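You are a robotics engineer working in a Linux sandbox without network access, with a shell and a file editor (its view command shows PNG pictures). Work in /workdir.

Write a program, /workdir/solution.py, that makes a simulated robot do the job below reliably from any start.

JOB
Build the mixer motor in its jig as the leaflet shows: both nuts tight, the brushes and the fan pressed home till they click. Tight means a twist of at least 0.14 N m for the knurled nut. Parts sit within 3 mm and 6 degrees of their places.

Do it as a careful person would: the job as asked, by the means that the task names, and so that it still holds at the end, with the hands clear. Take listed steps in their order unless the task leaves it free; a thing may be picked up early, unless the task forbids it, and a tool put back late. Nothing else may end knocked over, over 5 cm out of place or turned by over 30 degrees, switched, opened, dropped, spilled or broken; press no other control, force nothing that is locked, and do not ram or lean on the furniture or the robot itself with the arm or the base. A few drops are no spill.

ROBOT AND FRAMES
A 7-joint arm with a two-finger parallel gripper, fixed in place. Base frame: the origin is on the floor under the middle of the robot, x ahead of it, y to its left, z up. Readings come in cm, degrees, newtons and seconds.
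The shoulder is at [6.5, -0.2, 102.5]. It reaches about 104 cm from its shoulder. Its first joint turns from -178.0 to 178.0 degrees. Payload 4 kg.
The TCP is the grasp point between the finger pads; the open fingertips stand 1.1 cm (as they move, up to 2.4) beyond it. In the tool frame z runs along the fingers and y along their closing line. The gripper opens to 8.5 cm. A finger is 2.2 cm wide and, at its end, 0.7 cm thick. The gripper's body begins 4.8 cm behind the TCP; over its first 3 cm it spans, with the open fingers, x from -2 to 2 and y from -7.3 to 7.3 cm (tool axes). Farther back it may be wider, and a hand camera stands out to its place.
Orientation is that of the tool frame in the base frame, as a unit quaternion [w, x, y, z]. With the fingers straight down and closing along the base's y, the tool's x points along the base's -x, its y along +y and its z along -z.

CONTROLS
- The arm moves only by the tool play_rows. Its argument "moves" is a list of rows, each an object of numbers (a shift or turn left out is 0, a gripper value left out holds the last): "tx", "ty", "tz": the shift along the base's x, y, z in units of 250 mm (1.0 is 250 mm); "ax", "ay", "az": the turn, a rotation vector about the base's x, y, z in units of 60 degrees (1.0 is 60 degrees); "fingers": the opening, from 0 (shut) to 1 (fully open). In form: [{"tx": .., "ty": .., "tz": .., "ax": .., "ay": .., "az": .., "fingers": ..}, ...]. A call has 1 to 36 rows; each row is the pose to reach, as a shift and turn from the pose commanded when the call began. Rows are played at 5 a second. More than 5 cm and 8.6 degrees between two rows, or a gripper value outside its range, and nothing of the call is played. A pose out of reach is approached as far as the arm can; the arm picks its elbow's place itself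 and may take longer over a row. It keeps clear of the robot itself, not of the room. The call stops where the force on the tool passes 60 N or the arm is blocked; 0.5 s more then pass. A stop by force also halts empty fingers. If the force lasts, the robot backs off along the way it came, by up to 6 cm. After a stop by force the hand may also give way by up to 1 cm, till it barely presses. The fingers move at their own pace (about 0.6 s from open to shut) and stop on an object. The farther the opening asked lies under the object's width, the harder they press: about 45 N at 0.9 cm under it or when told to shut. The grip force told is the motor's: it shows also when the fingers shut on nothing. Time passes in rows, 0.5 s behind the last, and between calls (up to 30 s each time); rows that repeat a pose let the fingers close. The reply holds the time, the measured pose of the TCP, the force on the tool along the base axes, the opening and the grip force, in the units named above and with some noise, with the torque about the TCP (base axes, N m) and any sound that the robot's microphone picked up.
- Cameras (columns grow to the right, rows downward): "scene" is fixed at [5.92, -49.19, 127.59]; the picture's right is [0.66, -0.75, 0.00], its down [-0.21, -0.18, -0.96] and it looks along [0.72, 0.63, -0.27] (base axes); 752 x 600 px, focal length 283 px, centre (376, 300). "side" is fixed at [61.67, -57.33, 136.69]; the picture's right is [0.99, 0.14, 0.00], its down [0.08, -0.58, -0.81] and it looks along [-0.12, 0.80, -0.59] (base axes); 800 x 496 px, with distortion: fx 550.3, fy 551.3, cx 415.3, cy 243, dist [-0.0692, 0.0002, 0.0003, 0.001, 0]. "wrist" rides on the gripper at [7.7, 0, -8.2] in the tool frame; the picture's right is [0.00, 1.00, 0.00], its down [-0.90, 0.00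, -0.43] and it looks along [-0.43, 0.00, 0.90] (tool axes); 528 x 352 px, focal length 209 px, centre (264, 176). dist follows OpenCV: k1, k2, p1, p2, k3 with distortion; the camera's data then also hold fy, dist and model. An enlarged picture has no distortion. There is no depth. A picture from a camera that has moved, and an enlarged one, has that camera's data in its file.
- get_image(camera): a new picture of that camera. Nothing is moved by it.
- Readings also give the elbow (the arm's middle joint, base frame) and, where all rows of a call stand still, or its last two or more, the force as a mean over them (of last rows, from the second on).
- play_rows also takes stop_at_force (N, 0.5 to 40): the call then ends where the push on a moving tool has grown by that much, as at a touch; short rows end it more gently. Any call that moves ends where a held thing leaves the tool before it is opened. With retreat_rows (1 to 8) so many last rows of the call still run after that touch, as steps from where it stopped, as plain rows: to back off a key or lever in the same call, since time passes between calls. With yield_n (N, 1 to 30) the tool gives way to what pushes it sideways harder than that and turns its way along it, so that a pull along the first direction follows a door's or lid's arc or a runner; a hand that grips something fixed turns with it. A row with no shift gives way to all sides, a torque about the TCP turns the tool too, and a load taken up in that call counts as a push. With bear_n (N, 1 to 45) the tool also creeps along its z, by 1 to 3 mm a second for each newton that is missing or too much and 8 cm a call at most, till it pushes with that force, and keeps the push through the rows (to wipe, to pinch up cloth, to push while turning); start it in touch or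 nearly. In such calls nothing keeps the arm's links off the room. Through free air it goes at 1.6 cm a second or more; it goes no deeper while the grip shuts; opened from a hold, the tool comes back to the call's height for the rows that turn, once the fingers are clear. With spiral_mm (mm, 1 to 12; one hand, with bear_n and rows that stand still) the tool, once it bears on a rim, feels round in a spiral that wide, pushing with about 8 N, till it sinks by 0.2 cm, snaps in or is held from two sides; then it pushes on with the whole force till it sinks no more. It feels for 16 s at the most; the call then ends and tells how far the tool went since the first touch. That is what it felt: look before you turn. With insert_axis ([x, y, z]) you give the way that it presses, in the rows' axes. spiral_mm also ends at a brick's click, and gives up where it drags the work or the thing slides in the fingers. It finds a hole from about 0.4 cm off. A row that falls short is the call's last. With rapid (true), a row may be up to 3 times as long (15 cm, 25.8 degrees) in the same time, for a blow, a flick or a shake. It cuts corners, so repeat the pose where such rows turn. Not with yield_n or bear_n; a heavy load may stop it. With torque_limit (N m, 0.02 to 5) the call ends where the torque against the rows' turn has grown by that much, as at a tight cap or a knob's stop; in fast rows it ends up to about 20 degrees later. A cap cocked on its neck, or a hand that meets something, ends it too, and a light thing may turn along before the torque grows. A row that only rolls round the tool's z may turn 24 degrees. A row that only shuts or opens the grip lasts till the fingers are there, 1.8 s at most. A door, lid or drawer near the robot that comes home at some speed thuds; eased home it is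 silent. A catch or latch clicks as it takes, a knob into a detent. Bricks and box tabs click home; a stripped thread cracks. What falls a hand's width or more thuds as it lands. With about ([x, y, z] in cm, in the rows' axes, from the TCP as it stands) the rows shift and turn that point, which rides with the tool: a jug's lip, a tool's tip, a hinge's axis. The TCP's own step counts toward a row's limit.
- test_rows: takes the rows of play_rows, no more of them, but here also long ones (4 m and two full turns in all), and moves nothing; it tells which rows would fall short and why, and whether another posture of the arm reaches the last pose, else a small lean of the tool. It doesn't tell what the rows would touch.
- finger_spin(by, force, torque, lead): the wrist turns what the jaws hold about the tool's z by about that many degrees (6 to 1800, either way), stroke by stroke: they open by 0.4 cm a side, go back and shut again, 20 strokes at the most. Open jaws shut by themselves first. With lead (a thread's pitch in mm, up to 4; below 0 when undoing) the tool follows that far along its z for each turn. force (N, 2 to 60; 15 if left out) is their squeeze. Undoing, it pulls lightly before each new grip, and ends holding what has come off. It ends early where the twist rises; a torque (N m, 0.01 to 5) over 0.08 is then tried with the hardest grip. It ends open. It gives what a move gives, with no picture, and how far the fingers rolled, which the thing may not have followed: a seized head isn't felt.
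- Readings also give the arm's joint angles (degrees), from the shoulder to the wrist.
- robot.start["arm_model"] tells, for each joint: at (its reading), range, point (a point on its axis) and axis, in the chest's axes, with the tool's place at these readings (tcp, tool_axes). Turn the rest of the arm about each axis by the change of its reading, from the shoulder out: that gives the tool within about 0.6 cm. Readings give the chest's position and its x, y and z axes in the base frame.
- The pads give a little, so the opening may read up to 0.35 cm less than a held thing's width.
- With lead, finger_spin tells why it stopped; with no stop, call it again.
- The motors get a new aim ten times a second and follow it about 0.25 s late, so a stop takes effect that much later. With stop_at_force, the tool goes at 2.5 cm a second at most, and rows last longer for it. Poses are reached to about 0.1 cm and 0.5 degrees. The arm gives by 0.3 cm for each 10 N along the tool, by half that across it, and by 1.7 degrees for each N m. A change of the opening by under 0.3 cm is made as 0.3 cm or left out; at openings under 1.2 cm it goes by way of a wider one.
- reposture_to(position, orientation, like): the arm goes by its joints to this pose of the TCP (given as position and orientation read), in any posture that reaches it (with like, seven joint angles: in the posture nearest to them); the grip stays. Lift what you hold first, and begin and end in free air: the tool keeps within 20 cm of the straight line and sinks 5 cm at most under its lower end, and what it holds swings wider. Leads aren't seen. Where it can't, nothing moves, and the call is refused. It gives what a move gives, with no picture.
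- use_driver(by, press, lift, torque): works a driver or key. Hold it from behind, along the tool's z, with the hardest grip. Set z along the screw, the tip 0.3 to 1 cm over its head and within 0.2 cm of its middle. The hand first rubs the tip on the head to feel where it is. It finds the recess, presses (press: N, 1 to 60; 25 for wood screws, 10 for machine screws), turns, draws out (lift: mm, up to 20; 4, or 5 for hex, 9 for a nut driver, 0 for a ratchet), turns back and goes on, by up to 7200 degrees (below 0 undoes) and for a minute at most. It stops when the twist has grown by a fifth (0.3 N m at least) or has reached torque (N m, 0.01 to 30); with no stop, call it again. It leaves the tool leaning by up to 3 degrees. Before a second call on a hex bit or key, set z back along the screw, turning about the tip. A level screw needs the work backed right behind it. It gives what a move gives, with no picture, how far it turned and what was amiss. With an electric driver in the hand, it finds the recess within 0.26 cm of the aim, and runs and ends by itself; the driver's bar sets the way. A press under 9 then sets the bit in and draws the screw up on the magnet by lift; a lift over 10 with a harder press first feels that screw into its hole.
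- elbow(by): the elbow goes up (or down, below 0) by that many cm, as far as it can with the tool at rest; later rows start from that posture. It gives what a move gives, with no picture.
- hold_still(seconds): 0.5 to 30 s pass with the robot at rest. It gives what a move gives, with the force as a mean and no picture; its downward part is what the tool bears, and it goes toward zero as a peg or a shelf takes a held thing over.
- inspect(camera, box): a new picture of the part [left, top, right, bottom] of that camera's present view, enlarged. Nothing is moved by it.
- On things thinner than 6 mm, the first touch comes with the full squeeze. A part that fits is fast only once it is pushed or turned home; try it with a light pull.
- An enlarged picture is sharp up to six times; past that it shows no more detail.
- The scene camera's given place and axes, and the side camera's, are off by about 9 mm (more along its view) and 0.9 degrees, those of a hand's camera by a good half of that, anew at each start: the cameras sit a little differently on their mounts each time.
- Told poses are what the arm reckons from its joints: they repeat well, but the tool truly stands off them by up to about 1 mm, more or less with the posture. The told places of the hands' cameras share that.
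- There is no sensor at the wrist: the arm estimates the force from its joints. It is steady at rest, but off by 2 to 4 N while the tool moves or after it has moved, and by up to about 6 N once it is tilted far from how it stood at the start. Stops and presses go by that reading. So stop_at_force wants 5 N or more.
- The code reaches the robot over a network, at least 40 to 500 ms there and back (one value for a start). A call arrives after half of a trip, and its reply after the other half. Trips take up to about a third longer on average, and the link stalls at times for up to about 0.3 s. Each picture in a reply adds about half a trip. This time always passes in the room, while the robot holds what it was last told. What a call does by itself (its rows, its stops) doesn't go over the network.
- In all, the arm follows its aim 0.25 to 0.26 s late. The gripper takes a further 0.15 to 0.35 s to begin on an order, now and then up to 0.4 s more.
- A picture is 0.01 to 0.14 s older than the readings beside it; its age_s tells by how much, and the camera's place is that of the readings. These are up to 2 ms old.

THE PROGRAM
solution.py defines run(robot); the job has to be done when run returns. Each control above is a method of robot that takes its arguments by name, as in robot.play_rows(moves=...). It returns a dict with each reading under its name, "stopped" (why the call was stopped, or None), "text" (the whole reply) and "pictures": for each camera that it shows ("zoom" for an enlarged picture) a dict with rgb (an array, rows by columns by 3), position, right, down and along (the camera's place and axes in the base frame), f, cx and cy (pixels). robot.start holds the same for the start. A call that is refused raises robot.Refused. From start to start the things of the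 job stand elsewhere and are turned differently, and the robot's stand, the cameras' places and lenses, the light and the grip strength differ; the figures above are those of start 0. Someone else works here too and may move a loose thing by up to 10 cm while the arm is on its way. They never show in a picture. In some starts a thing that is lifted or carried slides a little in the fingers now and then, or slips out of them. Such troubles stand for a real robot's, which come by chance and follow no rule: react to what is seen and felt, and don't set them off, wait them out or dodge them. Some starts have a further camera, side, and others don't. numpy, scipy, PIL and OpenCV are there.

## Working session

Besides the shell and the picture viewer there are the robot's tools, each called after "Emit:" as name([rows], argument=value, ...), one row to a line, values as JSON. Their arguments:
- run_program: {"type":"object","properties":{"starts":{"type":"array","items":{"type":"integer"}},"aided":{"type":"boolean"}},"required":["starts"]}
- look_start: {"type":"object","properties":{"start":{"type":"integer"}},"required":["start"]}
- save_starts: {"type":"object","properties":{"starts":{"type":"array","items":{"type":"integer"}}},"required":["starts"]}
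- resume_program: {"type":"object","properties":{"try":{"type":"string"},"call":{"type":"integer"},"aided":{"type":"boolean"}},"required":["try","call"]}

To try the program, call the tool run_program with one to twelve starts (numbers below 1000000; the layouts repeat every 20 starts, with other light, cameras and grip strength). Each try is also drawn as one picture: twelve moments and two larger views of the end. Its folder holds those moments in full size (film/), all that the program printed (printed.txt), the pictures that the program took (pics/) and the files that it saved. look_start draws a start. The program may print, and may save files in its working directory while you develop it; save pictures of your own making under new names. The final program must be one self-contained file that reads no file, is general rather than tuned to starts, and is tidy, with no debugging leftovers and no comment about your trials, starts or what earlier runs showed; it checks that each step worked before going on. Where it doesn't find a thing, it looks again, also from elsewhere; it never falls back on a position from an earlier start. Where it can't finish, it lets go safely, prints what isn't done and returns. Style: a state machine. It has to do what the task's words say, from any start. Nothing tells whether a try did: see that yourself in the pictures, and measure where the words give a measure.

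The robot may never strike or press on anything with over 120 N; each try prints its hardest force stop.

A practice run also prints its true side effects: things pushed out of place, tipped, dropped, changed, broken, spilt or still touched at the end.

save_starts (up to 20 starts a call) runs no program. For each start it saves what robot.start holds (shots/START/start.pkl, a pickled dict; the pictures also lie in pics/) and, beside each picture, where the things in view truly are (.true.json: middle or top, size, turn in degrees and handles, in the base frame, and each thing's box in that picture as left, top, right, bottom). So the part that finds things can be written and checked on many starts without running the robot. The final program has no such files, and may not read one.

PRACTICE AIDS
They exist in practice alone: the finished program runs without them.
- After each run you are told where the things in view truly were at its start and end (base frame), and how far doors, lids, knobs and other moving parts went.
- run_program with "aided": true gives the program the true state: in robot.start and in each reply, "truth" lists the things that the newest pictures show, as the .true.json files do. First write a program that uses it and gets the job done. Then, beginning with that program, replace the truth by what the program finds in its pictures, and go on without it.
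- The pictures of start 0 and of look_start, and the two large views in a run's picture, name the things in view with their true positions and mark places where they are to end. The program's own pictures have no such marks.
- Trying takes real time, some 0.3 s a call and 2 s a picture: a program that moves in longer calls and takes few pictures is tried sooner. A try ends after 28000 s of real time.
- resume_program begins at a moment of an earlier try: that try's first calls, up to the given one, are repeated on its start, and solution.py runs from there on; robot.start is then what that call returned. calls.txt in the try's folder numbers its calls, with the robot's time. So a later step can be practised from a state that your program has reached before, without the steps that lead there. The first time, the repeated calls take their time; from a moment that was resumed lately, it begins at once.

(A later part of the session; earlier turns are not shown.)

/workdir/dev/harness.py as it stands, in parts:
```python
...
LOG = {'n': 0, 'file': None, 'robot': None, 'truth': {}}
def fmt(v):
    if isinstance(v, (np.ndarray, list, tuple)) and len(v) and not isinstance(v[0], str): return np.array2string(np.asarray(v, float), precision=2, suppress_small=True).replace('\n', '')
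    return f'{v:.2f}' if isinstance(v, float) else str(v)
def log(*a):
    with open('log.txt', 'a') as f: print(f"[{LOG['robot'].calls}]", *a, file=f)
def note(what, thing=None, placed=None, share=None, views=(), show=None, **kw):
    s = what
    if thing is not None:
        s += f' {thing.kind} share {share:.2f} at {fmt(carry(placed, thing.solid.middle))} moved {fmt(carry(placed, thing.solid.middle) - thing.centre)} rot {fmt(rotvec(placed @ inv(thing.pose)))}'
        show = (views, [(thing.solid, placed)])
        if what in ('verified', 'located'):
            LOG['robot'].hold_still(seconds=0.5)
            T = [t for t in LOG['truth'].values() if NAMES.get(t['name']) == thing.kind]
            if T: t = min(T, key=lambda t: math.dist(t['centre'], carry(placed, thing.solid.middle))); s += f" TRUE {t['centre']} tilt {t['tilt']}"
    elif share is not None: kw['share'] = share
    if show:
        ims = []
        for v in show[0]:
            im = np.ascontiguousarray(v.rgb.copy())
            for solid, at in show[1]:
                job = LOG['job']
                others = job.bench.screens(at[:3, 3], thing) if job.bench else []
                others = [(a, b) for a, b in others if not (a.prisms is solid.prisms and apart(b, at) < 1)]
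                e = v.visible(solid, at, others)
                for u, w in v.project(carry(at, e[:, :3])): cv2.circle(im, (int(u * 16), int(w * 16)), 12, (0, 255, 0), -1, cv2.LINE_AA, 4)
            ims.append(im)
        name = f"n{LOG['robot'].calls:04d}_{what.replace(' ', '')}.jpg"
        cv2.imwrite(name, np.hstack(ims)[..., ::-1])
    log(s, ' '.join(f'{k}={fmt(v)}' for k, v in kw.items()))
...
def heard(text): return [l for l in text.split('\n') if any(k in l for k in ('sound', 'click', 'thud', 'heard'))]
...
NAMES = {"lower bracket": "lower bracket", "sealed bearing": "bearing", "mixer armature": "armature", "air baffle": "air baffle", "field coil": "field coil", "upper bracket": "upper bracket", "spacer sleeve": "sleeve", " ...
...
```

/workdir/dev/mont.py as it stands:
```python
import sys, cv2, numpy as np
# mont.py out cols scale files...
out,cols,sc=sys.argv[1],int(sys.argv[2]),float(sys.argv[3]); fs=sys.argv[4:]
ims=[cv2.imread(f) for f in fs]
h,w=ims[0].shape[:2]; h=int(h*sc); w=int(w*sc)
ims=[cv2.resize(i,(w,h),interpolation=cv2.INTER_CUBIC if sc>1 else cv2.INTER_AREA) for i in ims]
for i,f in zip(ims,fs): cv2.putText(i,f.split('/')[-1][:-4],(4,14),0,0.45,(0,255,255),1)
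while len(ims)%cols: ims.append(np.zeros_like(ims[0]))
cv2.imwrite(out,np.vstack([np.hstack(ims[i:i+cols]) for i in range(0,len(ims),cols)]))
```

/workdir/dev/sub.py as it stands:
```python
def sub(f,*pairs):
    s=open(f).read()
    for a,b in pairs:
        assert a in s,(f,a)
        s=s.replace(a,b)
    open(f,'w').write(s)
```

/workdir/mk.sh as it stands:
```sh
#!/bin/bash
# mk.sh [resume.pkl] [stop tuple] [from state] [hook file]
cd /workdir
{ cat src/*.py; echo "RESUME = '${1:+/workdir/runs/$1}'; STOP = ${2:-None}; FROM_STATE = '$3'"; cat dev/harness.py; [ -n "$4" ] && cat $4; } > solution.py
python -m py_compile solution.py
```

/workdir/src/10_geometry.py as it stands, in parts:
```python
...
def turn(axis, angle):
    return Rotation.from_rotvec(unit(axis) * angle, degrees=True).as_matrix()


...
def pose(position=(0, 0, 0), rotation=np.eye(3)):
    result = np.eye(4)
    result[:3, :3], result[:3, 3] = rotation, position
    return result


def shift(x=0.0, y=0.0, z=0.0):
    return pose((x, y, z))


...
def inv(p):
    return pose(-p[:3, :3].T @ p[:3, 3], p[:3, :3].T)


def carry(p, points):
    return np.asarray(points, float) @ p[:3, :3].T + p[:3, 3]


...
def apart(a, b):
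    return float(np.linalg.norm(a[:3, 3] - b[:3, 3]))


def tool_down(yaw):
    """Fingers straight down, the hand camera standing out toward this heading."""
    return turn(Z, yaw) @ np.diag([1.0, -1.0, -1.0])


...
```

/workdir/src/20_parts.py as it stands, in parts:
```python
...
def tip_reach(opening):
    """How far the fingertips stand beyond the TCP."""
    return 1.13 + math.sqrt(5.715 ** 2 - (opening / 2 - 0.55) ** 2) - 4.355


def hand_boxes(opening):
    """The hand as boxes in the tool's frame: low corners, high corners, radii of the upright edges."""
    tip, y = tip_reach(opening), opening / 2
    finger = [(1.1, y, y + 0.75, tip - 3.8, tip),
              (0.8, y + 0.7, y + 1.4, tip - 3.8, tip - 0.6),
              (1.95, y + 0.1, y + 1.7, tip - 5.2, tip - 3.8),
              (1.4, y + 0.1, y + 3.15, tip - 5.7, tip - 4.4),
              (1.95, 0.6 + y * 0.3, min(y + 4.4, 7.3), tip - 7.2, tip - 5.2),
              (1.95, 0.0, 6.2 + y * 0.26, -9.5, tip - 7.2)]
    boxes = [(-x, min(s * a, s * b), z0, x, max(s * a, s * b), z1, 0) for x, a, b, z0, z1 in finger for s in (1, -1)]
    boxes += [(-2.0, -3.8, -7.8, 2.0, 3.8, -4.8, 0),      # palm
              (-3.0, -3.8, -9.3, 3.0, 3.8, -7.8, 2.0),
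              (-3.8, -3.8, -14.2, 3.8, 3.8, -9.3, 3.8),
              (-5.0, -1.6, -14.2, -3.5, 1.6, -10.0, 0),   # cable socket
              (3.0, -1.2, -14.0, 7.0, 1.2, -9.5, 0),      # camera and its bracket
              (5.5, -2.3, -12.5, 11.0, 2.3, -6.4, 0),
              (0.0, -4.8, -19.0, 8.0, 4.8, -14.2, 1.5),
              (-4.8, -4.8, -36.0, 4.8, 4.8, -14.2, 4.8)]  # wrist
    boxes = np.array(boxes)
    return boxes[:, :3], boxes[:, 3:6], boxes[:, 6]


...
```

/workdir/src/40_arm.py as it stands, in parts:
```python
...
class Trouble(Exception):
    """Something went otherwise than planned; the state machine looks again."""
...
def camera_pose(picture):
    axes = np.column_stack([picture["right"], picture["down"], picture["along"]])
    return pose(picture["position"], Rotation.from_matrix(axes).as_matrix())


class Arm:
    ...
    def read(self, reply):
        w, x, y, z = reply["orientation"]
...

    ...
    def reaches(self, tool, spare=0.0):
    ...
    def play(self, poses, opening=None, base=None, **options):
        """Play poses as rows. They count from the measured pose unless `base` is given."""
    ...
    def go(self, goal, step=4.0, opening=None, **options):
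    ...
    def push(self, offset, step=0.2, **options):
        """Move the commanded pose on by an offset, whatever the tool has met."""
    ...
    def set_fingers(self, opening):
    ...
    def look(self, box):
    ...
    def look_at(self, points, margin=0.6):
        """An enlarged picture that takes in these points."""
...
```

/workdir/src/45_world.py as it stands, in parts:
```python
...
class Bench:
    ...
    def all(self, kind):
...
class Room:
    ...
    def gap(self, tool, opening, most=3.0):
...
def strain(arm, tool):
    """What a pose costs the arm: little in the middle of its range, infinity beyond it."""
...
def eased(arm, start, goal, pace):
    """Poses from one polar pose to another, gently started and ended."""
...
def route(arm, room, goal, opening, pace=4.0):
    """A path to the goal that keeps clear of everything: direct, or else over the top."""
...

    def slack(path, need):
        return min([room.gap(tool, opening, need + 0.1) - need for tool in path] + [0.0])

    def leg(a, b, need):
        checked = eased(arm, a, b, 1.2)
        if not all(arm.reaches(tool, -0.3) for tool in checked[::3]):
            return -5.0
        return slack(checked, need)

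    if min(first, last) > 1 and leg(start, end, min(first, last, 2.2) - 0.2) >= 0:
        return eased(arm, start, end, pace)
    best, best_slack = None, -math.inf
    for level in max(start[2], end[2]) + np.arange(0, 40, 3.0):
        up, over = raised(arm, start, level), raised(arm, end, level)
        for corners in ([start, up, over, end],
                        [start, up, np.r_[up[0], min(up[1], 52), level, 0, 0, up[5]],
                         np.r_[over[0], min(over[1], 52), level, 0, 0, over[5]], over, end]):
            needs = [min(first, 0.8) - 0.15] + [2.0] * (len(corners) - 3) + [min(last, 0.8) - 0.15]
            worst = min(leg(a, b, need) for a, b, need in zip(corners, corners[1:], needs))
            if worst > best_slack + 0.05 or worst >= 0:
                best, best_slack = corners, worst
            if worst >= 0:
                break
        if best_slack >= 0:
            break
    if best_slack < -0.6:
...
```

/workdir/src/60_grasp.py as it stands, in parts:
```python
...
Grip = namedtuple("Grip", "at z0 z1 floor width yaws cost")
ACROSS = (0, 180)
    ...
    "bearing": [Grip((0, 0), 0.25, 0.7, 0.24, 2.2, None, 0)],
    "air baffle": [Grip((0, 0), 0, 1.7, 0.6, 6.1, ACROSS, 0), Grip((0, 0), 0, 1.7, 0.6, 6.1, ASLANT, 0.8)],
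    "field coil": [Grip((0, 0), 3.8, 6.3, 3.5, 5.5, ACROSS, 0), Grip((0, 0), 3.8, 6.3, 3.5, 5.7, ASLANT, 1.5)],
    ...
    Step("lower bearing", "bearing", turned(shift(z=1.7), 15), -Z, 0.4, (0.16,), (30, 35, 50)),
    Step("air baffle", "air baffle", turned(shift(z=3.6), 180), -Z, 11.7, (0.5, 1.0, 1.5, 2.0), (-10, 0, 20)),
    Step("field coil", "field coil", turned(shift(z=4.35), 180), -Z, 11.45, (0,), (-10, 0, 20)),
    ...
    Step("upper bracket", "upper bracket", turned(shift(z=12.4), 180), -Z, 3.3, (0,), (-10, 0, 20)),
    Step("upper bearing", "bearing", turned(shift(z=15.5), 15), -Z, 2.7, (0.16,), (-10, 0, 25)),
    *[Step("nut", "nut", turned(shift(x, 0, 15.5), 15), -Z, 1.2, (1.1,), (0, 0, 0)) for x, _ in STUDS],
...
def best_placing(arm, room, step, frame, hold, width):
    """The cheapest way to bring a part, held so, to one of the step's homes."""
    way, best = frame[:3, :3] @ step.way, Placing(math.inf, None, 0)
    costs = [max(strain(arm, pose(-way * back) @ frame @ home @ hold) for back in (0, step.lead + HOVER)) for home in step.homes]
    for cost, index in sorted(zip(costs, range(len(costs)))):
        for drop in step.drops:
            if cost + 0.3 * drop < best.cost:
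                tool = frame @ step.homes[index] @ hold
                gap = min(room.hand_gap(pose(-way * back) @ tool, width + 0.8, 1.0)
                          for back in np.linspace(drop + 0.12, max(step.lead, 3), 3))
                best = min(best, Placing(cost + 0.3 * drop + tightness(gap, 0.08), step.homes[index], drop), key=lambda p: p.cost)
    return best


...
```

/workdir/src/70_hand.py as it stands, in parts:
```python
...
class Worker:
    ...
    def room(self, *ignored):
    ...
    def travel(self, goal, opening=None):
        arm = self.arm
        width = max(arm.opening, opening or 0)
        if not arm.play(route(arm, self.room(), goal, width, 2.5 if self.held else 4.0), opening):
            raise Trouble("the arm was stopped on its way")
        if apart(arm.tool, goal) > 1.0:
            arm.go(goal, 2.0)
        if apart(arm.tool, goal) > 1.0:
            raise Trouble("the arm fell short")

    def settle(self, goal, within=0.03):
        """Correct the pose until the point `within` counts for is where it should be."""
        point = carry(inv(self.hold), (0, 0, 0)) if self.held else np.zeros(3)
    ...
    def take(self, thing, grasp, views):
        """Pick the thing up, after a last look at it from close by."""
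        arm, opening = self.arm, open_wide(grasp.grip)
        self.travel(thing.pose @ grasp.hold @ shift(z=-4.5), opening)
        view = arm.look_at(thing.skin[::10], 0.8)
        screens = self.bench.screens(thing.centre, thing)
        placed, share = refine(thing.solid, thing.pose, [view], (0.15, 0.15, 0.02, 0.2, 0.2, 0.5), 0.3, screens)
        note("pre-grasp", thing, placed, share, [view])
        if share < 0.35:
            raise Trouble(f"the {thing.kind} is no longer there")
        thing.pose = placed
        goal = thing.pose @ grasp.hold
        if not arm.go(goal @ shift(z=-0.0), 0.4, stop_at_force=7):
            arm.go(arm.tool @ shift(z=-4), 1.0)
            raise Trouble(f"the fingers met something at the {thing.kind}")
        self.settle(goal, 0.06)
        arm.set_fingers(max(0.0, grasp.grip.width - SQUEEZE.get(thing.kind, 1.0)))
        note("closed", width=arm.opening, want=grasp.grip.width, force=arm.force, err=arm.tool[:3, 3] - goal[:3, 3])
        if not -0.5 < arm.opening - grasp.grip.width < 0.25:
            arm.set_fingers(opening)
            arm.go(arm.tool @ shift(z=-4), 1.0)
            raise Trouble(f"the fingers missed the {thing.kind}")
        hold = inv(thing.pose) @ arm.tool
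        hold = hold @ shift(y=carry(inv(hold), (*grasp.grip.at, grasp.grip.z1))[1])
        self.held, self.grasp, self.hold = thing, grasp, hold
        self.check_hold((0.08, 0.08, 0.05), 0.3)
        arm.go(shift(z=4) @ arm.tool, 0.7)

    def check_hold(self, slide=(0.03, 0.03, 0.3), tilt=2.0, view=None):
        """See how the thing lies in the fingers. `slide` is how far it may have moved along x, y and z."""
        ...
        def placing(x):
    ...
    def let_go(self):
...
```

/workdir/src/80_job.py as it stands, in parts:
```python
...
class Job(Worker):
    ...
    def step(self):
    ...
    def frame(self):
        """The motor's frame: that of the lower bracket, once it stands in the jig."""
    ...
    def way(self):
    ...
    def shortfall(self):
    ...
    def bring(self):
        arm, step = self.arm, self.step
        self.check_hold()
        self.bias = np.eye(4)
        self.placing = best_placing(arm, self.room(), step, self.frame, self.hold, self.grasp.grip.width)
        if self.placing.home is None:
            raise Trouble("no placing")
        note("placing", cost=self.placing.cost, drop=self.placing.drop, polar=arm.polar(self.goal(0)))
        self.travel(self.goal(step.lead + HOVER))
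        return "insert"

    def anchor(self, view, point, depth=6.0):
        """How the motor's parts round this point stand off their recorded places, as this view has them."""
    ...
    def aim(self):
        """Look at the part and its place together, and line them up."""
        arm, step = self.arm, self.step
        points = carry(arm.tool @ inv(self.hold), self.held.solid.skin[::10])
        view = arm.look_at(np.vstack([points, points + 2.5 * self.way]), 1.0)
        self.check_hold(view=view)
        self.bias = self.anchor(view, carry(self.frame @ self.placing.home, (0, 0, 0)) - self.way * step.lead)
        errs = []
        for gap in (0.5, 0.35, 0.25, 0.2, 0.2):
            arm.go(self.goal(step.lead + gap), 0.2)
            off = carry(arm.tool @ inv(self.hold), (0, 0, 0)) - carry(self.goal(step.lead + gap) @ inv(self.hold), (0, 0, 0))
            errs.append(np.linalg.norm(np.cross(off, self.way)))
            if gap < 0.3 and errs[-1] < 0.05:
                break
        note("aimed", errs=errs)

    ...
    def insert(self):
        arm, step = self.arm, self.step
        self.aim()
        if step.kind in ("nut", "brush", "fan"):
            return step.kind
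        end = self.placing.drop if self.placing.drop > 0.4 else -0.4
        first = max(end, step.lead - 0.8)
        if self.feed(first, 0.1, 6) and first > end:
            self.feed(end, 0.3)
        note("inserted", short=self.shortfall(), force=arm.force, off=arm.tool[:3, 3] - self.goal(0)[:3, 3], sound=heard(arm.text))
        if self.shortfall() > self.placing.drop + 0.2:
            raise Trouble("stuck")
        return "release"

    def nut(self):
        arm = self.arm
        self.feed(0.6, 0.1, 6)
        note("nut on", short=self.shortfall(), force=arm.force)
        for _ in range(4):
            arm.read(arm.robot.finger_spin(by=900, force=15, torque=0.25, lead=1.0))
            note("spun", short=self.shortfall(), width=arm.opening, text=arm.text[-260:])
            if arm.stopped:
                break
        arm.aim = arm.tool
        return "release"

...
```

Emit:
resume_program(try="runs/013_start0", call=77, aided=true)

```text
start 0: the program ran to its end; ended at 209 s after 48 calls; force stops 0; side effects: mix baffle is still touched; mix foot is still touched; picture: runs/014_start0/film.png
truly, at the start (base frame, cm): lower bracket middle [65.4, 28.6, 80.3], turned -40.0 degrees; sealed bearing middle [48.6, 6.5, 73.7], turned -92.0 degrees; mixer armature middle [45.2, 65.8, 73.8], turned 61.0 degrees; air baffle middle [43.6, 53.8, 72.8], turned 18.0 degrees; field coil middle [53.5, 39.3, 75.6], turned -100.0 degrees; upper bracket middle [41.6, 28.5, 73.7], turned -44.0 degrees; sealed bearing middle [48.4, 0.5, 73.7], turned -92.0 degrees; spacer sleeve middle [65.8, 19.4, 74.1], turned -167.0 degrees; spacer sleeve middle [57.8, 27.0, 74.1], turned -179.0 degrees; knurled nut middle [77.9, -7.8, 72.8], turned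 -47.0 degrees; carbon brush middle [65.5, 6.0, 72.7], turned -93.0 degrees; knurled nut middle [48.3, -12.9, 72.8], turned 24.0 degrees; carbon brush middle [62.4, -4.5, 72.7], turned -75.0 degrees; cooling fan middle [57.1, -10.6, 72.8], turned 50.0 degrees; drilled block middle [55.8, 55.0, 73.2], turned -90.0 degrees
truly, at the end (base frame, cm): lower bracket middle [52.5, 26.1, 82.0], turned -71.0 degrees; sealed bearing middle [51.5, 25.1, 76.3], turned -41.0 degrees; mixer armature middle [45.2, 65.8, 73.8], turned 61.0 degrees; air baffle middle [50.0, 25.1, 86.1], turned 90.0 degrees; field coil middle [53.5, 39.3, 75.6], turned -100.0 degrees; upper bracket middle [41.6, 28.5, 73.7], turned -44.0 degrees; sealed bearing middle [48.4, 0.5, 73.7], turned -92.0 degrees; spacer sleeve middle [65.8, 19.4, 74.1], turned -167.0 degrees; spacer sleeve middle [57.8, 27.0, 74.1], turned -179.0 degrees; knurled nut middle [77.9, -7.8, 72.8], turned -47.0 degrees; carbon brush middle [65.5, 6.0, 72.7], turned -93.0 degrees; knurled nut middle [48.3, -12.9, 72.8], turned 24.0 degrees; carbon brush middle [62.4, -4.5, 72.7], turned -75.0 degrees; cooling fan middle [57.1, -10.6, 72.8], turned 50.0 degrees; parts board middle [44.9, 0.6, 73.0], turned -92.0 degrees; drilled block middle [55.8, 55.0, 73.2], turned -90.0 degrees
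done 2 insert
```

```bash
cd /workdir; ./lg 014 "in hand\|pre-grasp\|located\|anchor"
```

```text
[77] == locate lower bearing t=0
[82] grasp cost=1.15 pitch=35 hold=[-0.35 -0.51  2.89] polar=[  9.46  42.6   76.24 -25.   -24.49 -45.59]
[87] closed width=2.12 want=2.20 force=[-0.8 -2.5  0.3] err=[-0.02 -0.03  0.07]
[90] placing cost=2.09 drop=0.16 polar=[ 30.32  49.92  77.83 -20.43 -28.99 -35.02]
[95] aimed errs=[0.04 0.04 0.02]
[97] inserted short=0.20 force=[-1.8 -2.6 -1.1] off=[-0.05 -0.01  0.2 ] sound=[]
[104] verified bearing share 0.07 at [49.68 25.08 75.2 ] moved [-0.07 -0.06  0.09] rot [0.02 0.2  0.  ] TRUE [49.9, 25.0, 75.5] tilt 2 local=[ 0.06 -0.07  1.79] tilt=0.21
[104] == locate air baffle t=37
[109] grasp cost=1.30 pitch=0 hold=[0.   0.   2.51] polar=[ 55.17  65.65  74.47   0.     0.   -36.96]
[113] closed width=6.09 want=6.10 force=[-0.6 -0.9  0.4] err=[-0.02 -0.04  0.02]
[116] placing cost=0.69 drop=2.00 polar=[29.83 50.44 79.13  0.39  0.16 59.77]
[122] aimed errs=[0.09 0.1  0.12 0.04]
[125] inserted short=8.68 force=[-1.5  0.  -0.6] off=[0.12 0.08 8.69] sound=[]
[125] Traceback (most recent call last):
  File "solution.py", line 1432, in run
    state = job.advance(state) if hasattr(job, 'advance') else getattr(job, state)()
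                                                               ~~~~~~~~~~~~~~~~~~~^^
  File "solution.py", line 1304, in insert
    raise Trouble("stuck")
<run_path>.Trouble: stuck
```

```bash
cd /workdir/runs/014_start0; grep "^\[\(8[4-9]\|9\|10[0-4]\|11[6-9]\)" log.txt | cut -c1-180 | grep "hand\|anchor"; python ../../dev/mont.py /tmp/m1.png 3 0.8 n008[89]_inhand.jpg n009*_inhand.jpg n010*_anchor.jpg n011[6-9]_anchor.jpg; ls n0*
```

```text
[88] in hand bearing share 0.88 at [48.57  6.68 73.65] moved [ 0.03 -0.01 -0.05] rot [ 0.11 -0.06  0.09] x=[ 0.01 -0.03 -0.03  0.01 -0.01 -0.  ]
[90] in hand bearing share 0.88 at [48.58  6.7  77.55] moved [0.01 0.02 3.91] rot [0.28 0.31 0.04] x=[-0.    0.01 -0.08  0.04 -0.45 -0.  ]
[92] in hand bearing share 0.89 at [49.81 25.18 76.08] moved [ 1.23 18.47 -1.47] rot [ 0.01 -0.31 31.19] x=[ 0.    0.   -0.02  0.04  0.1   0.  ]
[92] anchor x=[ 0.04  0.05  0.    0.   -0.   -0.  ] share=0.66
[103] anchor x=[-0.   -0.03  0.    0.    0.   -0.01] share=0.04
[103] anchor x=[ 0.11  0.01  0.   -0.    0.   -0.  ] share=0.06
[116] in hand air baffle share 0.69 at [43.52 54.   76.91] moved [0.01 0.05 4.03] rot [-0.03 -0.04  0.02] x=[ 0.    0.    0.01 -0.05  0.02  0.04]
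[118] in hand air baffle share 0.65 at [49.7  25.18 89.8 ] moved [  6.18 -28.82  12.89] rot [ 0.37 -0.23 71.48] x=[ 0.01  0.   -0.01  0.08 -0.18  0.07]
[118] anchor x=[-0.    0.02  0.   -0.   -0.   -0.02] share=0.14
n0082_located.jpg
n0084_pre-grasp.jpg
n0088_inhand.jpg
n0090_inhand.jpg
n0092_anchor.jpg
n0092_inhand.jpg
n0103_anchor.jpg
n0104_verified.jpg
n0109_located.jpg
n0111_pre-grasp.jpg
n0114_inhand.jpg
n0116_inhand.jpg
n0118_anchor.jpg
n0118_inhand.jpg
```

View /tmp/m1.png

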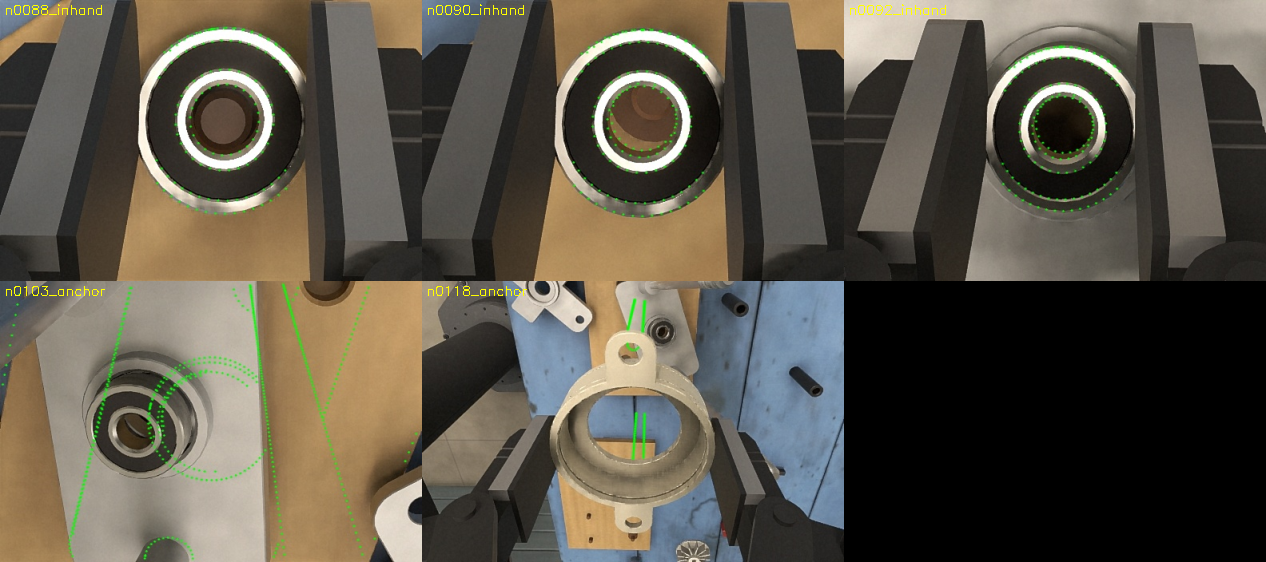

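```bash
cd /workdir; python - <<'E'
exec(open('dev/sub.py').read())
sub('src/70_hand.py',('''        arm = self.arm
        width = max(arm.opening, opening or 0)
        if not arm.play(route(arm, self.room(), goal, width, 2.5 if self.held else 4.0), opening):
''','''        """Go there past everything. The fingers narrow at the start of the way, but widen at its end."""
        arm = self.arm
        narrow = opening is not None and opening < arm.opening
        path = route(arm, self.room(), goal, opening if narrow else arm.opening, 2.5 if self.held else 4.0)
        if not arm.play(path or [goal], opening if narrow else None):
'''),('''            raise Trouble("the arm fell short")
''','''            raise Trouble("the arm fell short")
        if opening is not None and opening > arm.opening + 0.3:
            arm.set_fingers(opening)
'''))
E
cat >> dev/harness.py <<'E'
def side(job, point, name, half=3.0, cam='side'):
    p = pickle.load(open(f'/workdir/shots/{START}/start.pkl', 'rb'))['pictures'][cam]
    q = carry(inv(camera_pose(p)), point); u, v = q[:2] / q[2] * p['f'] + (p['cx'], p['cy']); h = max(half * p['f'] / q[2], 40)
    z = LOG['robot'].inspect(camera=cam, box=[int(u - 1.6 * h), int(v - h), int(u + 1.6 * h), int(v + h)])['pictures']['zoom']
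    cv2.imwrite(name + '.jpg', z['rgb'][..., ::-1])
def true(kind): return [(t['centre'], t['tilt']) for t in LOG['truth'].values() if NAMES.get(t['name']) == kind]
START = 0
E
cat > dev/h_t.py <<'E'
def hook(job, state):
    arm = job.arm; arm.read(arm.robot.hold_still(seconds=0.5)); arm.aim = arm.tool
    log('now', fmt(arm.tool[:3,3]), fmt(arm.force), job.shortfall(), true('bearing'))
    v = arm.look_at(carry(job.frame, [(5,3,2),(-5,-3,2),(5,-3,2),(-5,3,2)]), 0.5); job.anchor(v, carry(job.frame,(0,0,2)))
    side(job, job.frame[:3,3]+2*Z, 'a')
    for i in range(3):
        arm.push(-0.12*Z); log(fmt(arm.tool[:3,3]), fmt(arm.force), job.shortfall(), true('bearing'))
    arm.push(0.36*Z)
    arm.play([arm.aim]*3, base=arm.aim, bear_n=10, spiral_mm=3, insert_axis=[0,0,-1]); log(fmt(arm.tool[:3,3]), fmt(arm.force), job.shortfall(), true('bearing'), arm.text[-400:])
    side(job, job.frame[:3,3]+2*Z, 'b')
    return 'release'
E
./mk.sh 014_start0/s0091_1_insert.pkl "(2,'locate')" "" dev/h_t.py
```

```text
(no output)
```

Emit:
resume_program(try="runs/014_start0", call=97, aided=true)

```text
start 0: the program ran to its end; ended at 183 s after 17 calls; force stops 0; side effects: none; picture: runs/015_start0/film.png
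truly, at the start (base frame, cm): lower bracket middle [65.4, 28.6, 80.3], turned -40.0 degrees; sealed bearing middle [48.6, 6.5, 73.7], turned -92.0 degrees; mixer armature middle [45.2, 65.8, 73.8], turned 61.0 degrees; air baffle middle [43.6, 53.8, 72.8], turned 18.0 degrees; field coil middle [53.5, 39.3, 75.6], turned -100.0 degrees; upper bracket middle [41.6, 28.5, 73.7], turned -44.0 degrees; sealed bearing middle [48.4, 0.5, 73.7], turned -92.0 degrees; spacer sleeve middle [65.8, 19.4, 74.1], turned -167.0 degrees; spacer sleeve middle [57.8, 27.0, 74.1], turned -179.0 degrees; knurled nut middle [77.9, -7.8, 72.8], turned -47.0 degrees; carbon brush middle [65.5, 6.0, 72.7], turned -93.0 degrees; knurled nut middle [48.3, -12.9, 72.8], turned 24.0 degrees; carbon brush middle [62.4, -4.5, 72.7], turned -75.0 degrees; cooling fan middle [57.1, -10.6, 72.8], turned 50.0 degrees; drilled block middle [55.8, 55.0, 73.2], turned -90.0 degrees
truly, at the end (base frame, cm): lower bracket middle [49.8, 25.0, 81.3], turned -90.0 degrees; sealed bearing middle [49.7, 24.9, 75.4], turned -58.0 degrees; mixer armature middle [45.2, 65.8, 73.8], turned 61.0 degrees; air baffle middle [43.6, 53.8, 72.8], turned 18.0 degrees; field coil middle [53.5, 39.3, 75.6], turned -100.0 degrees; upper bracket middle [41.6, 28.5, 73.7], turned -44.0 degrees; sealed bearing middle [48.4, 0.5, 73.7], turned -92.0 degrees; spacer sleeve middle [65.8, 19.4, 74.1], turned -167.0 degrees; spacer sleeve middle [57.8, 27.0, 74.1], turned -179.0 degrees; knurled nut middle [77.9, -7.8, 72.8], turned -47.0 degrees; carbon brush middle [65.5, 6.0, 72.7], turned -93.0 degrees; knurled nut middle [48.3, -12.9, 72.8], turned 24.0 degrees; carbon brush middle [62.4, -4.5, 72.7], turned -75.0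 degrees; cooling fan middle [57.1, -10.6, 72.8], turned 50.0 degrees; parts board middle [44.9, 0.6, 73.0], turned -92.0 degrees; drilled block middle [55.8, 55.0, 73.2], turned -90.0 degrees
done 2 locate
```

```bash
cd /workdir; ./lg 015 "^$" 500; cd runs/015*; python ../../dev/mont.py /tmp/m1.png 2 0.7 a.jpg b.jpg n*anchor.jpg
```

```text
[92] now [49.08 25.24 78.04] [-1.5 -2.6 -1.6] 0.2141904723603532 [([49.9, 25.0, 75.5], 2), ([48.4, 0.5, 73.7], 0)]
[93] anchor x=[-0.01  0.05  0.    0.01  0.01  0.33] share=0.59
[95] [49.08 25.25 78.04] [-1.6 -2.5  1. ] 0.2141876252489734 [([49.9, 25.1, 75.5], 2), ([48.4, 0.5, 73.7], 0)]
[96] [49.08 25.25 78.04] [-2.2 -2.8  3.1] 0.21541224177196458 [([49.9, 25.1, 75.5], 2), ([48.4, 0.5, 73.7], 0)]
[97] [49.07 25.25 78.04] [-3.3 -3.3  7.2] 0.2157545835391656 [([49.9, 25.1, 75.5], 2), ([48.4, 0.5, 73.7], 0)]
[99] [48.83 25.08 77.99] [-1.8 -1.1 -0.7] 0.18135969284542072 [([49.7, 24.9, 75.4], 6), ([48.4, 0.5, 73.7], 0)] , 45.2, 26.9, 124.8, -47.1, -14.1, -7.1]
elbow: [18.69, 27.3, 131.9]
joints allow a turn about the tool's z of: [200.0, -320.0]
the tool went since the first touch: [-0.24, -0.16, -0.05]
chest position: [0.01, 0.01, 102.47]
chest axes: [[1.0, 0.0, 0.0], [0.0, 1.0, 0.0], [0.0, 0.0, 1.0]]
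stopped in row 3: it sank and bears again, or is held from two sides; the commanded pose is now the measured one
[107] anchor x=[-0.1  -0.05 -0.02 -0.02 -0.04  0.28] share=0.67
[107] anchor x=[-0.08 -0.   -0.03  0.   -0.03  0.08] share=0.74
[108] verified bearing share 0.74 at [49.7  25.1  75.38] moved [-0.05 -0.04  0.27] rot [ 1.72 -3.48 -0.01] TRUE [49.7, 24.9, 75.4] tilt 6 local=[ 0.03 -0.03  1.97] tilt=3.89
[108] == locate air baffle t=27
```

View /tmp/m1.png

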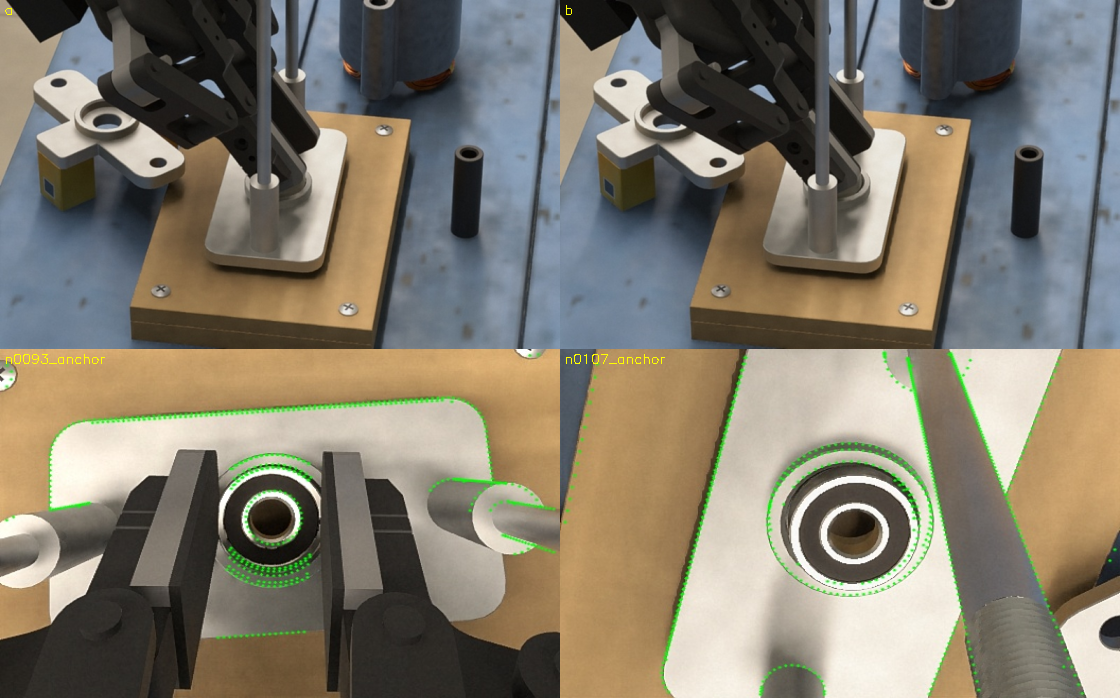

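```bash
cd /workdir; wc -l runs/015_start0/calls.txt; ls runs/015_start0/*.pkl; cat > dev/h_t.py <<'E'
def hook(job, state):
    arm = job.arm; arm.read(arm.robot.hold_still(seconds=0.5)); arm.aim = arm.tool
    b = job.done[1]; top = job.frame[:3,3] + Z*2.4
    R = job.frame[:3,:3] @ turn(Z, 90) @ turn(Y, -35) @ tool_down(0)
    if strain(arm, pose(top, R)) > 5 or R[:,2] @ (top-arm.shoulder)*1 < (turn(Z,180)@R)[:,2] @ (top-arm.shoulder): R = turn(Z,180) @ R
    T = pose(top - R @ (-1.1, 0, tip_reach(0)), R)
    job.travel(shift(z=1.2) @ T, 0.0)
    arm.go(shift(z=-0.2) @ T, 0.1, stop_at_force=5)
    def show(): log(fmt(arm.tool[:3,3]-T[:3,3]), fmt(arm.force), true('bearing')[0], true('bearing')[-1], heard(arm.text))
    arm.look([200,100,330,200]); show()
    for i in range(12):
        arm.push(-0.15*Z); show()
        if arm.force[2] > 35: break
    arm.go(shift(z=2) @ T)
    return 'verify'
E
./mk.sh 015_start0/s0108_2_locate.pkl "(3,'locate')" "" dev/h_t.py
```

```text
114 runs/015_start0/calls.txt
runs/015_start0/s0100_1_release.pkl
runs/015_start0/s0102_1_verify.pkl
runs/015_start0/s0108_2_locate.pkl
```

Emit:
resume_program(try="runs/015_start0", call=114, aided=true)

```text
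start 0: the program ran to its end; ended at 223 s after 23 calls; force stops 0; side effects: none; picture: runs/016_start0/film.png
truly, at the start (base frame, cm): lower bracket middle [65.4, 28.6, 80.3], turned -40.0 degrees; sealed bearing middle [48.6, 6.5, 73.7], turned -92.0 degrees; mixer armature middle [45.2, 65.8, 73.8], turned 61.0 degrees; air baffle middle [43.6, 53.8, 72.8], turned 18.0 degrees; field coil middle [53.5, 39.3, 75.6], turned -100.0 degrees; upper bracket middle [41.6, 28.5, 73.7], turned -44.0 degrees; sealed bearing middle [48.4, 0.5, 73.7], turned -92.0 degrees; spacer sleeve middle [65.8, 19.4, 74.1], turned -167.0 degrees; spacer sleeve middle [57.8, 27.0, 74.1], turned -179.0 degrees; knurled nut middle [77.9, -7.8, 72.8], turned -47.0 degrees; carbon brush middle [65.5, 6.0, 72.7], turned -93.0 degrees; knurled nut middle [48.3, -12.9, 72.8], turned 24.0 degrees; carbon brush middle [62.4, -4.5, 72.7], turned -75.0 degrees; cooling fan middle [57.1, -10.6, 72.8], turned 50.0 degrees; drilled block middle [55.8, 55.0, 73.2], turned -90.0 degrees
truly, at the end (base frame, cm): lower bracket middle [49.8, 25.0, 81.3], turned -90.0 degrees; sealed bearing middle [49.8, 24.9, 75.1], turned -58.0 degrees; mixer armature middle [45.2, 65.8, 73.8], turned 61.0 degrees; air baffle middle [43.6, 53.8, 72.8], turned 18.0 degrees; field coil middle [53.5, 39.3, 75.6], turned -100.0 degrees; upper bracket middle [41.6, 28.5, 73.7], turned -44.0 degrees; sealed bearing middle [48.4, 0.5, 73.7], turned -92.0 degrees; spacer sleeve middle [65.8, 19.4, 74.1], turned -167.0 degrees; spacer sleeve middle [57.8, 27.0, 74.1], turned -179.0 degrees; knurled nut middle [77.9, -7.8, 72.8], turned -47.0 degrees; carbon brush middle [65.5, 6.0, 72.7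], turned -93.0 degrees; knurled nut middle [48.3, -12.9, 72.8], turned 24.0 degrees; carbon brush middle [62.4, -4.5, 72.7], turned -75.0 degrees; cooling fan middle [57.1, -10.6, 72.8], turned 50.0 degrees; parts board middle [44.9, 0.6, 73.0], turned -92.0 degrees; drilled block middle [55.8, 55.0, 73.2], turned -90.0 degrees
done 3 locate
```

```bash
cd /workdir; ./lg 016 "anchor" 300
```

```text
[112] [-0.04  0.03  0.16] [-2.2 -2.7 -0.6] ([49.7, 25.0, 75.4], 1) ([48.4, 0.5, 73.7], 0) []
[113] [-0.01  0.06  0.16] [-1.5 -1.8  2.2] ([49.8, 25.0, 75.4], 1) ([48.4, 0.5, 73.7], 0) []
[114] [-0.02  0.06  0.15] [-2.1 -2.   4.3] ([49.8, 25.0, 75.4], 1) ([48.4, 0.5, 73.7], 0) []
[115] [-0.02  0.06  0.15] [-2.6 -2.4  6.3] ([49.8, 25.0, 75.4], 1) ([48.4, 0.5, 73.7], 0) []
[116] [0.   0.09 0.08] [-3.1 -1.3  9.5] ([49.8, 25.0, 75.4], 7) ([48.4, 0.5, 73.7], 0) []
[117] [0.   0.08 0.07] [-4.7 -1.8 12.5] ([49.8, 25.0, 75.4], 7) ([48.4, 0.5, 73.7], 0) []
[118] [0.01 0.09 0.04] [-4.8 -1.9 14.4] ([49.8, 25.0, 75.3], 7) ([48.4, 0.5, 73.7], 0) []
[119] [ 0.04  0.07 -0.09] [-4.1 -3.2 15.2] ([49.8, 25.0, 75.1], 0) ([48.4, 0.5, 73.7], 0) []
[120] [ 0.04  0.07 -0.1 ] [-4.9 -3.9 17.7] ([49.8, 25.0, 75.1], 0) ([48.4, 0.5, 73.7], 0) []
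[121] [ 0.03  0.07 -0.1 ] [-6.2 -4.6 21.9] ([49.8, 25.0, 75.1], 0) ([48.4, 0.5, 73.7], 0) []
[122] [ 0.03  0.07 -0.11] [-6.7 -4.9 23.9] ([49.8, 25.0, 75.1], 0) ([48.4, 0.5, 73.7], 0) []
[123] [ 0.03  0.06 -0.12] [-7.9 -5.6 28.1] ([49.8, 25.0, 75.1], 0) ([48.4, 0.5, 73.7], 0) []
[124] [ 0.03  0.06 -0.12] [-8.5 -5.7 30. ] ([49.8, 25.0, 75.1], 0) ([48.4, 0.5, 73.7], 0) []
[131] verified bearing share 0.84 at [49.77 25.13 75.1 ] moved [ 0.11 -0.06 -0.01] rot [ 0.19 -0.3   0.  ] TRUE [49.8, 24.9, 75.1] tilt 0 local=[0.01 0.02 1.69] tilt=0.35
[131] == locate field coil t=35
```

```bash
cd /workdir; python - <<'E'
exec(open('dev/sub.py').read())
sub('src/45_world.py',('''    def slack(path, need):
        return min([room.gap(tool, opening, need + 0.1) - need for tool in path] + [0.0])

    def leg(a, b, need):
        checked = eased(arm, a, b, 1.2)
        if not all(arm.reaches(tool, -0.3) for tool in checked[::3]):
            return -5.0
        return slack(checked, need)

    if min(first, last) > 1 and leg(start, end, min(first, last, 2.2) - 0.2) >= 0:
''','''    def leg(a, b, most):
        """By how much a leg lacks the gap that it needs: `most`, or less near a tight end of the way."""
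        checked, slack = eased(arm, a, b, 1.2), 0.0
        if not all(arm.reaches(tool, -0.3) for tool in checked[::3]):
            return -5.0
        for tool in checked:
            need = min(most, first - 0.15 + 0.2 * apart(tool, arm.tool), last - 0.15 + 0.2 * apart(tool, goal))
            slack = min(slack, room.gap(tool, opening, max(need, 0) + 0.1) - need)
        return slack

    if min(first, last) > 1 and leg(start, end, 2.2) >= 0:
'''),('[2.0] * (len','[2.2] * (len'))
sub('src/60_grasp.py',('-Z, 2.7, (0.16,), (-10, 0, 25)','-Z, 2.7, (0.16,), (0, 0, 0)'))
sub('src/70_hand.py',('(0.08, 0.08, 0.05), 0.3','(0.08, 0.08, 0.015), 0.3'))
sub('src/80_job.py',('''        view = arm.look_at(np.vstack([points, points + 2.5 * self.way]), 1.0)
        self.check_hold(view=view)
        self.bias = self.anchor(view, carry(self.frame @ self.placing.home, (0, 0, 0)) - self.way * step.lead)
''','''        self.check_hold()
        entry = carry(self.frame @ self.placing.home, (0, 0, 0)) - self.way * step.lead
        around = carry(self.frame, [(x, y, entry[2] - self.frame[2, 3]) for x in (-5, 5) for y in (-3, 3)])
        self.bias = self.anchor(arm.look_at(np.vstack([points, around]), 0.5), entry)
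'''),('''        if self.shortfall() > self.placing.drop + 0.2:
            raise Trouble("stuck")
''','''        if step.kind == "bearing" and self.shortfall() < 0.7:
            self.bear(13)
            note("bore", short=self.shortfall(), force=arm.force)
            return "seat"
        if self.shortfall() > self.placing.drop + 0.2:
            raise Trouble("stuck")
'''),('''    def nut(self):''','''    def bear(self, force, most=1.0):
        """Push on along the way with this force, or till a click is heard; then ease off."""
        arm, start, rest = self.arm, self.arm.tool, self.arm.force
        for _ in range(24):
            lacking = force + (arm.force - rest) @ self.way
            if lacking < 1 or heard(arm.text) or apart(arm.tool, start) > most:
                break
            arm.push(self.way * min(0.3, 0.05 + lacking / 25), 0.15)
            note("push", short=apart(arm.tool, start), force=arm.force, sound=heard(arm.text))
        arm.push(self.way * min(0.0, (arm.tool[:3, 3] - arm.aim[:3, 3]) @ self.way), 0.3)
        arm.aim = arm.tool

    def seat(self):
        """Let the bearing go and press it home with the fingertips."""
        arm, thing = self.arm, self.held
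        self.let_go()
        thing.pose = self.frame @ self.placing.home
        arm.go(shift(z=1.3) @ arm.tool, 0.4)
        opening = 1.1 if len(self.done) > 4 else 0.5
        arm.set_fingers(opening)
        edge = -1.1 if self.arm.tool[2, 0] > 0.2 else 0
        rotation = arm.tool[:3, :3]
        goal = pose(carry(self.bias @ thing.pose, (0, 0, 0.7)) - rotation @ (edge, 0, tip_reach(opening)), rotation)
        arm.go(shift(z=0.8) @ goal, 0.3)
        arm.go(shift(z=0.6) @ goal, 0.1)
        arm.go(shift(z=-0.2) @ goal, 0.1, stop_at_force=6)
        self.bear(30)
        note("seated", off=arm.tool[:3, 3] - goal[:3, 3])
        arm.go(shift(z=4) @ arm.tool, 0.8)
        return "verify"

    def nut(self):'''))
E
./mk.sh 013_start0/s0077_1_locate.pkl
```

```text
(no output)
```

Emit:
resume_program(try="runs/013_start0", call=77, aided=true)

```text
start 0: the program ran to its end; ended at 253 s after 74 calls; force stops 0; side effects: mix baffle is still touched; picture: runs/017_start0/film.png
truly, at the start (base frame, cm): lower bracket middle [65.4, 28.6, 80.3], turned -40.0 degrees; sealed bearing middle [48.6, 6.5, 73.7], turned -92.0 degrees; mixer armature middle [45.2, 65.8, 73.8], turned 61.0 degrees; air baffle middle [43.6, 53.8, 72.8], turned 18.0 degrees; field coil middle [53.5, 39.3, 75.6], turned -100.0 degrees; upper bracket middle [41.6, 28.5, 73.7], turned -44.0 degrees; sealed bearing middle [48.4, 0.5, 73.7], turned -92.0 degrees; spacer sleeve middle [65.8, 19.4, 74.1], turned -167.0 degrees; spacer sleeve middle [57.8, 27.0, 74.1], turned -179.0 degrees; knurled nut middle [77.9, -7.8, 72.8], turned -47.0 degrees; carbon brush middle [65.5, 6.0, 72.7], turned -93.0 degrees; knurled nut middle [48.3, -12.9, 72.8], turned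 24.0 degrees; carbon brush middle [62.4, -4.5, 72.7], turned -75.0 degrees; cooling fan middle [57.1, -10.6, 72.8], turned 50.0 degrees; drilled block middle [55.8, 55.0, 73.2], turned -90.0 degrees
truly, at the end (base frame, cm): lower bracket middle [49.8, 25.0, 81.3], turned -90.0 degrees; sealed bearing middle [49.8, 25.0, 75.1], turned 30.0 degrees; mixer armature middle [45.2, 65.8, 73.8], turned 61.0 degrees; air baffle middle [49.8, 25.0, 79.9], turned 89.0 degrees; field coil middle [53.5, 39.3, 75.6], turned -100.0 degrees; upper bracket middle [41.6, 28.5, 73.7], turned -44.0 degrees; sealed bearing middle [48.4, 0.5, 73.7], turned -92.0 degrees; spacer sleeve middle [65.8, 19.4, 74.1], turned -167.0 degrees; spacer sleeve middle [57.8, 27.0, 74.1], turned -179.0 degrees; knurled nut middle [77.9, -7.8, 72.8], turned -47.0 degrees; carbon brush middle [65.5, 6.0, 72.7], turned -93.0 degrees; knurled nut middle [48.3, -12.9, 72.8], turned 24.0 degrees; carbon brush middle [62.4, -4.5, 72.7], turned -75.0 degrees; cooling fan middle [57.1, -10.6, 72.8], turned 50.0 degrees; parts board middle [44.9, 0.6, 73.0], turned -92.0 degrees; drilled block middle [55.8, 55.0, 73.2], turned -90.0 degrees
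done 2 insert
```

```bash
cd /workdir; ./lg 017 "in hand\|pre-grasp\|located\|anchor" 170
```

```text
[77] == locate lower bearing t=0
[82] grasp cost=1.15 pitch=35 hold=[ 0.51 -0.35  2.89] polar=[  8.33  42.61  76.24  25.   -24.49  45.59]
[89] closed width=2.19 want=2.20 force=[ 1.4 -0.7  1.9] err=[-0.06 -0.05  0.02]
[92] placing cost=3.12 drop=0.16 polar=[ 29.5   50.96  77.71  20.33  29.34 145.48]
[99] aimed errs=[0.05 0.01 0.03]
[101] inserted short=0.18 force=[-0.6 -2.7  0.2] off=[0.01 0.04 0.18] sound=[]
[102] push short=0.00 force=[-2.  -3.8  5.6] sound=[]
[103] push short=0.03 force=[-3.  -4.5 10.9] sound=[]
[104] push short=0.09 force=[-3.5 -4.7 13.1] sound=[]
[105] bore short=0.11 force=[-1.1 -3.4  1.1]
[105] == seat lower bearing t=30
[112] push short=0.11 force=[-3.4 -0.7  3.8] sound=[]
[113] push short=0.22 force=[-2.1 -0.8  6.3] sound=[]
[114] push short=0.23 force=[-3.3 -1.3 11.1] sound=[]
[115] push short=0.24 force=[-4.4 -2.2 16.7] sound=[]
[116] push short=0.24 force=[-5.6 -3.  22.2] sound=[]
[117] push short=0.25 force=[-6.8 -4.  27.8] sound=[]
[118] push short=0.25 force=[-7.6 -4.5 31.3] sound=[]
[119] seated off=[ 0.01 -0.06 -0.02]
[128] verified bearing share 0.80 at [49.74 25.17 75.09] moved [-0.01  0.02 -0.02] rot [0.11 0.36 0.  ] TRUE [49.8, 25.0, 75.1] tilt 0 local=[-0.02 -0.01  1.68] tilt=0.39
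[128] == locate air baffle t=57
[133] grasp cost=1.30 pitch=0 hold=[0.   0.   2.51] polar=[ 55.13  65.68  74.47   0.     0.   -37.23]
[137] closed width=6.09 want=6.10 force=[-2.  -2.7  0.1] err=[-0.04  0.02 -0.08]
[140] placing cost=0.75 drop=2.00 polar=[29.87 50.45 79.    0.15 -0.23 59.49]
[148] aimed errs=[0.05 0.06 0.11 0.06 0.01]
[151] inserted short=2.45 force=[-0.5 -1.8 -3. ] off=[ 0.03 -0.01  2.45] sound=[]
[151] Traceback (most recent call last):
  File "solution.py", line 1473, in run
    state = job.advance(state) if hasattr(job, 'advance') else getattr(job, state)()
                                                               ~~~~~~~~~~~~~~~~~~~^^
  File "solution.py", line 1314, in insert
    raise Trouble("stuck")
<run_path>.Trouble: stuck
```

```bash
cd /workdir; python - <<'E'
exec(open('dev/sub.py').read())
sub('src/20_parts.py',('(-3.0, -3.8, -9.3, 3.0, 3.8, -7.8, 2.0),\n              (-3.8, -3.8, -14.2, 3.8, 3.8, -9.3, 3.8),','(-3.8, -3.8, -14.2, 3.8, 3.8, -7.9, 3.8),'),('-7.8, 2.0, 3.8, -4.8','-7.9, 2.0, 3.8, -4.8'))
sub('src/60_grasp.py',('Grip((0, 0), 0, 1.7, 0.6, 6.1, ACROSS, 0), Grip((0, 0), 0, 1.7, 0.6, 6.1','Grip((0, 0), 0.8, 1.7, 0.8, 6.1, ACROSS, 0), Grip((0, 0), 0.8, 1.7, 0.8, 6.1'),('(0.5, 1.0, 1.5, 2.0)','(2.0, 2.3, 2.6, 3.0)'),('cost + 0.3 * drop','cost + 0.5 * (drop - step.drops[0])'))
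sub('dev/harness.py',("    s = what\n","    s = what\n    if what == 'push' and not kw['sound'] and LOG['job'].step.kind == 'bearing': return\n"))
E
./mk.sh 017_start0/s0128_2_locate.pkl
```

```text
(no output)
```

Emit:
resume_program(try="runs/017_start0", call=128, aided=true)

```text
start 0: the program ran to its end; ended at 376 s after 87 calls; force stops 0; side effects: mix armature is still touched; picture: runs/018_start0/film.png
truly, at the start (base frame, cm): lower bracket middle [65.4, 28.6, 80.3], turned -40.0 degrees; sealed bearing middle [48.6, 6.5, 73.7], turned -92.0 degrees; mixer armature middle [45.2, 65.8, 73.8], turned 61.0 degrees; air baffle middle [43.6, 53.8, 72.8], turned 18.0 degrees; field coil middle [53.5, 39.3, 75.6], turned -100.0 degrees; upper bracket middle [41.6, 28.5, 73.7], turned -44.0 degrees; sealed bearing middle [48.4, 0.5, 73.7], turned -92.0 degrees; spacer sleeve middle [65.8, 19.4, 74.1], turned -167.0 degrees; spacer sleeve middle [57.8, 27.0, 74.1], turned -179.0 degrees; knurled nut middle [77.9, -7.8, 72.8], turned -47.0 degrees; carbon brush middle [65.5, 6.0, 72.7], turned -93.0 degrees; knurled nut middle [48.3, -12.9, 72.8], turned 24.0 degrees; carbon brush middle [62.4, -4.5, 72.7], turned -75.0 degrees; cooling fan middle [57.1, -10.6, 72.8], turned 50.0 degrees; drilled block middle [55.8, 55.0, 73.2], turned -90.0 degrees
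truly, at the end (base frame, cm): lower bracket middle [49.8, 25.0, 81.3], turned -90.0 degrees; sealed bearing middle [49.8, 25.0, 75.1], turned 30.0 degrees; mixer armature middle [49.8, 25.0, 82.7], turned 74.0 degrees; air baffle middle [49.8, 24.9, 77.5], turned 90.0 degrees; field coil middle [49.8, 25.0, 80.9], turned -90.0 degrees; upper bracket middle [41.6, 28.5, 73.7], turned -44.0 degrees; sealed bearing middle [48.4, 0.5, 73.7], turned -92.0 degrees; spacer sleeve middle [65.8, 19.4, 74.1], turned -167.0 degrees; spacer sleeve middle [57.8, 27.0, 74.1], turned -179.0 degrees; knurled nut middle [77.9, -7.8, 72.8], turned -47.0 degrees; carbon brush middle [65.5, 6.0, 72.7], turned -93.0 degrees; knurled nut middle [48.3, -12.9, 72.8], turned 24.0 degrees; carbon brush middle [62.4, -4.5, 72.7], turned -75.0 degrees; cooling fan middle [57.1, -10.6, 72.8], turned 50.0 degrees; parts board middle [44.9, 0.6, 73.0], turned -92.0 degrees; drilled block middle [55.8, 55.0, 73.2], turned -90.0 degrees
done 4 insert
```

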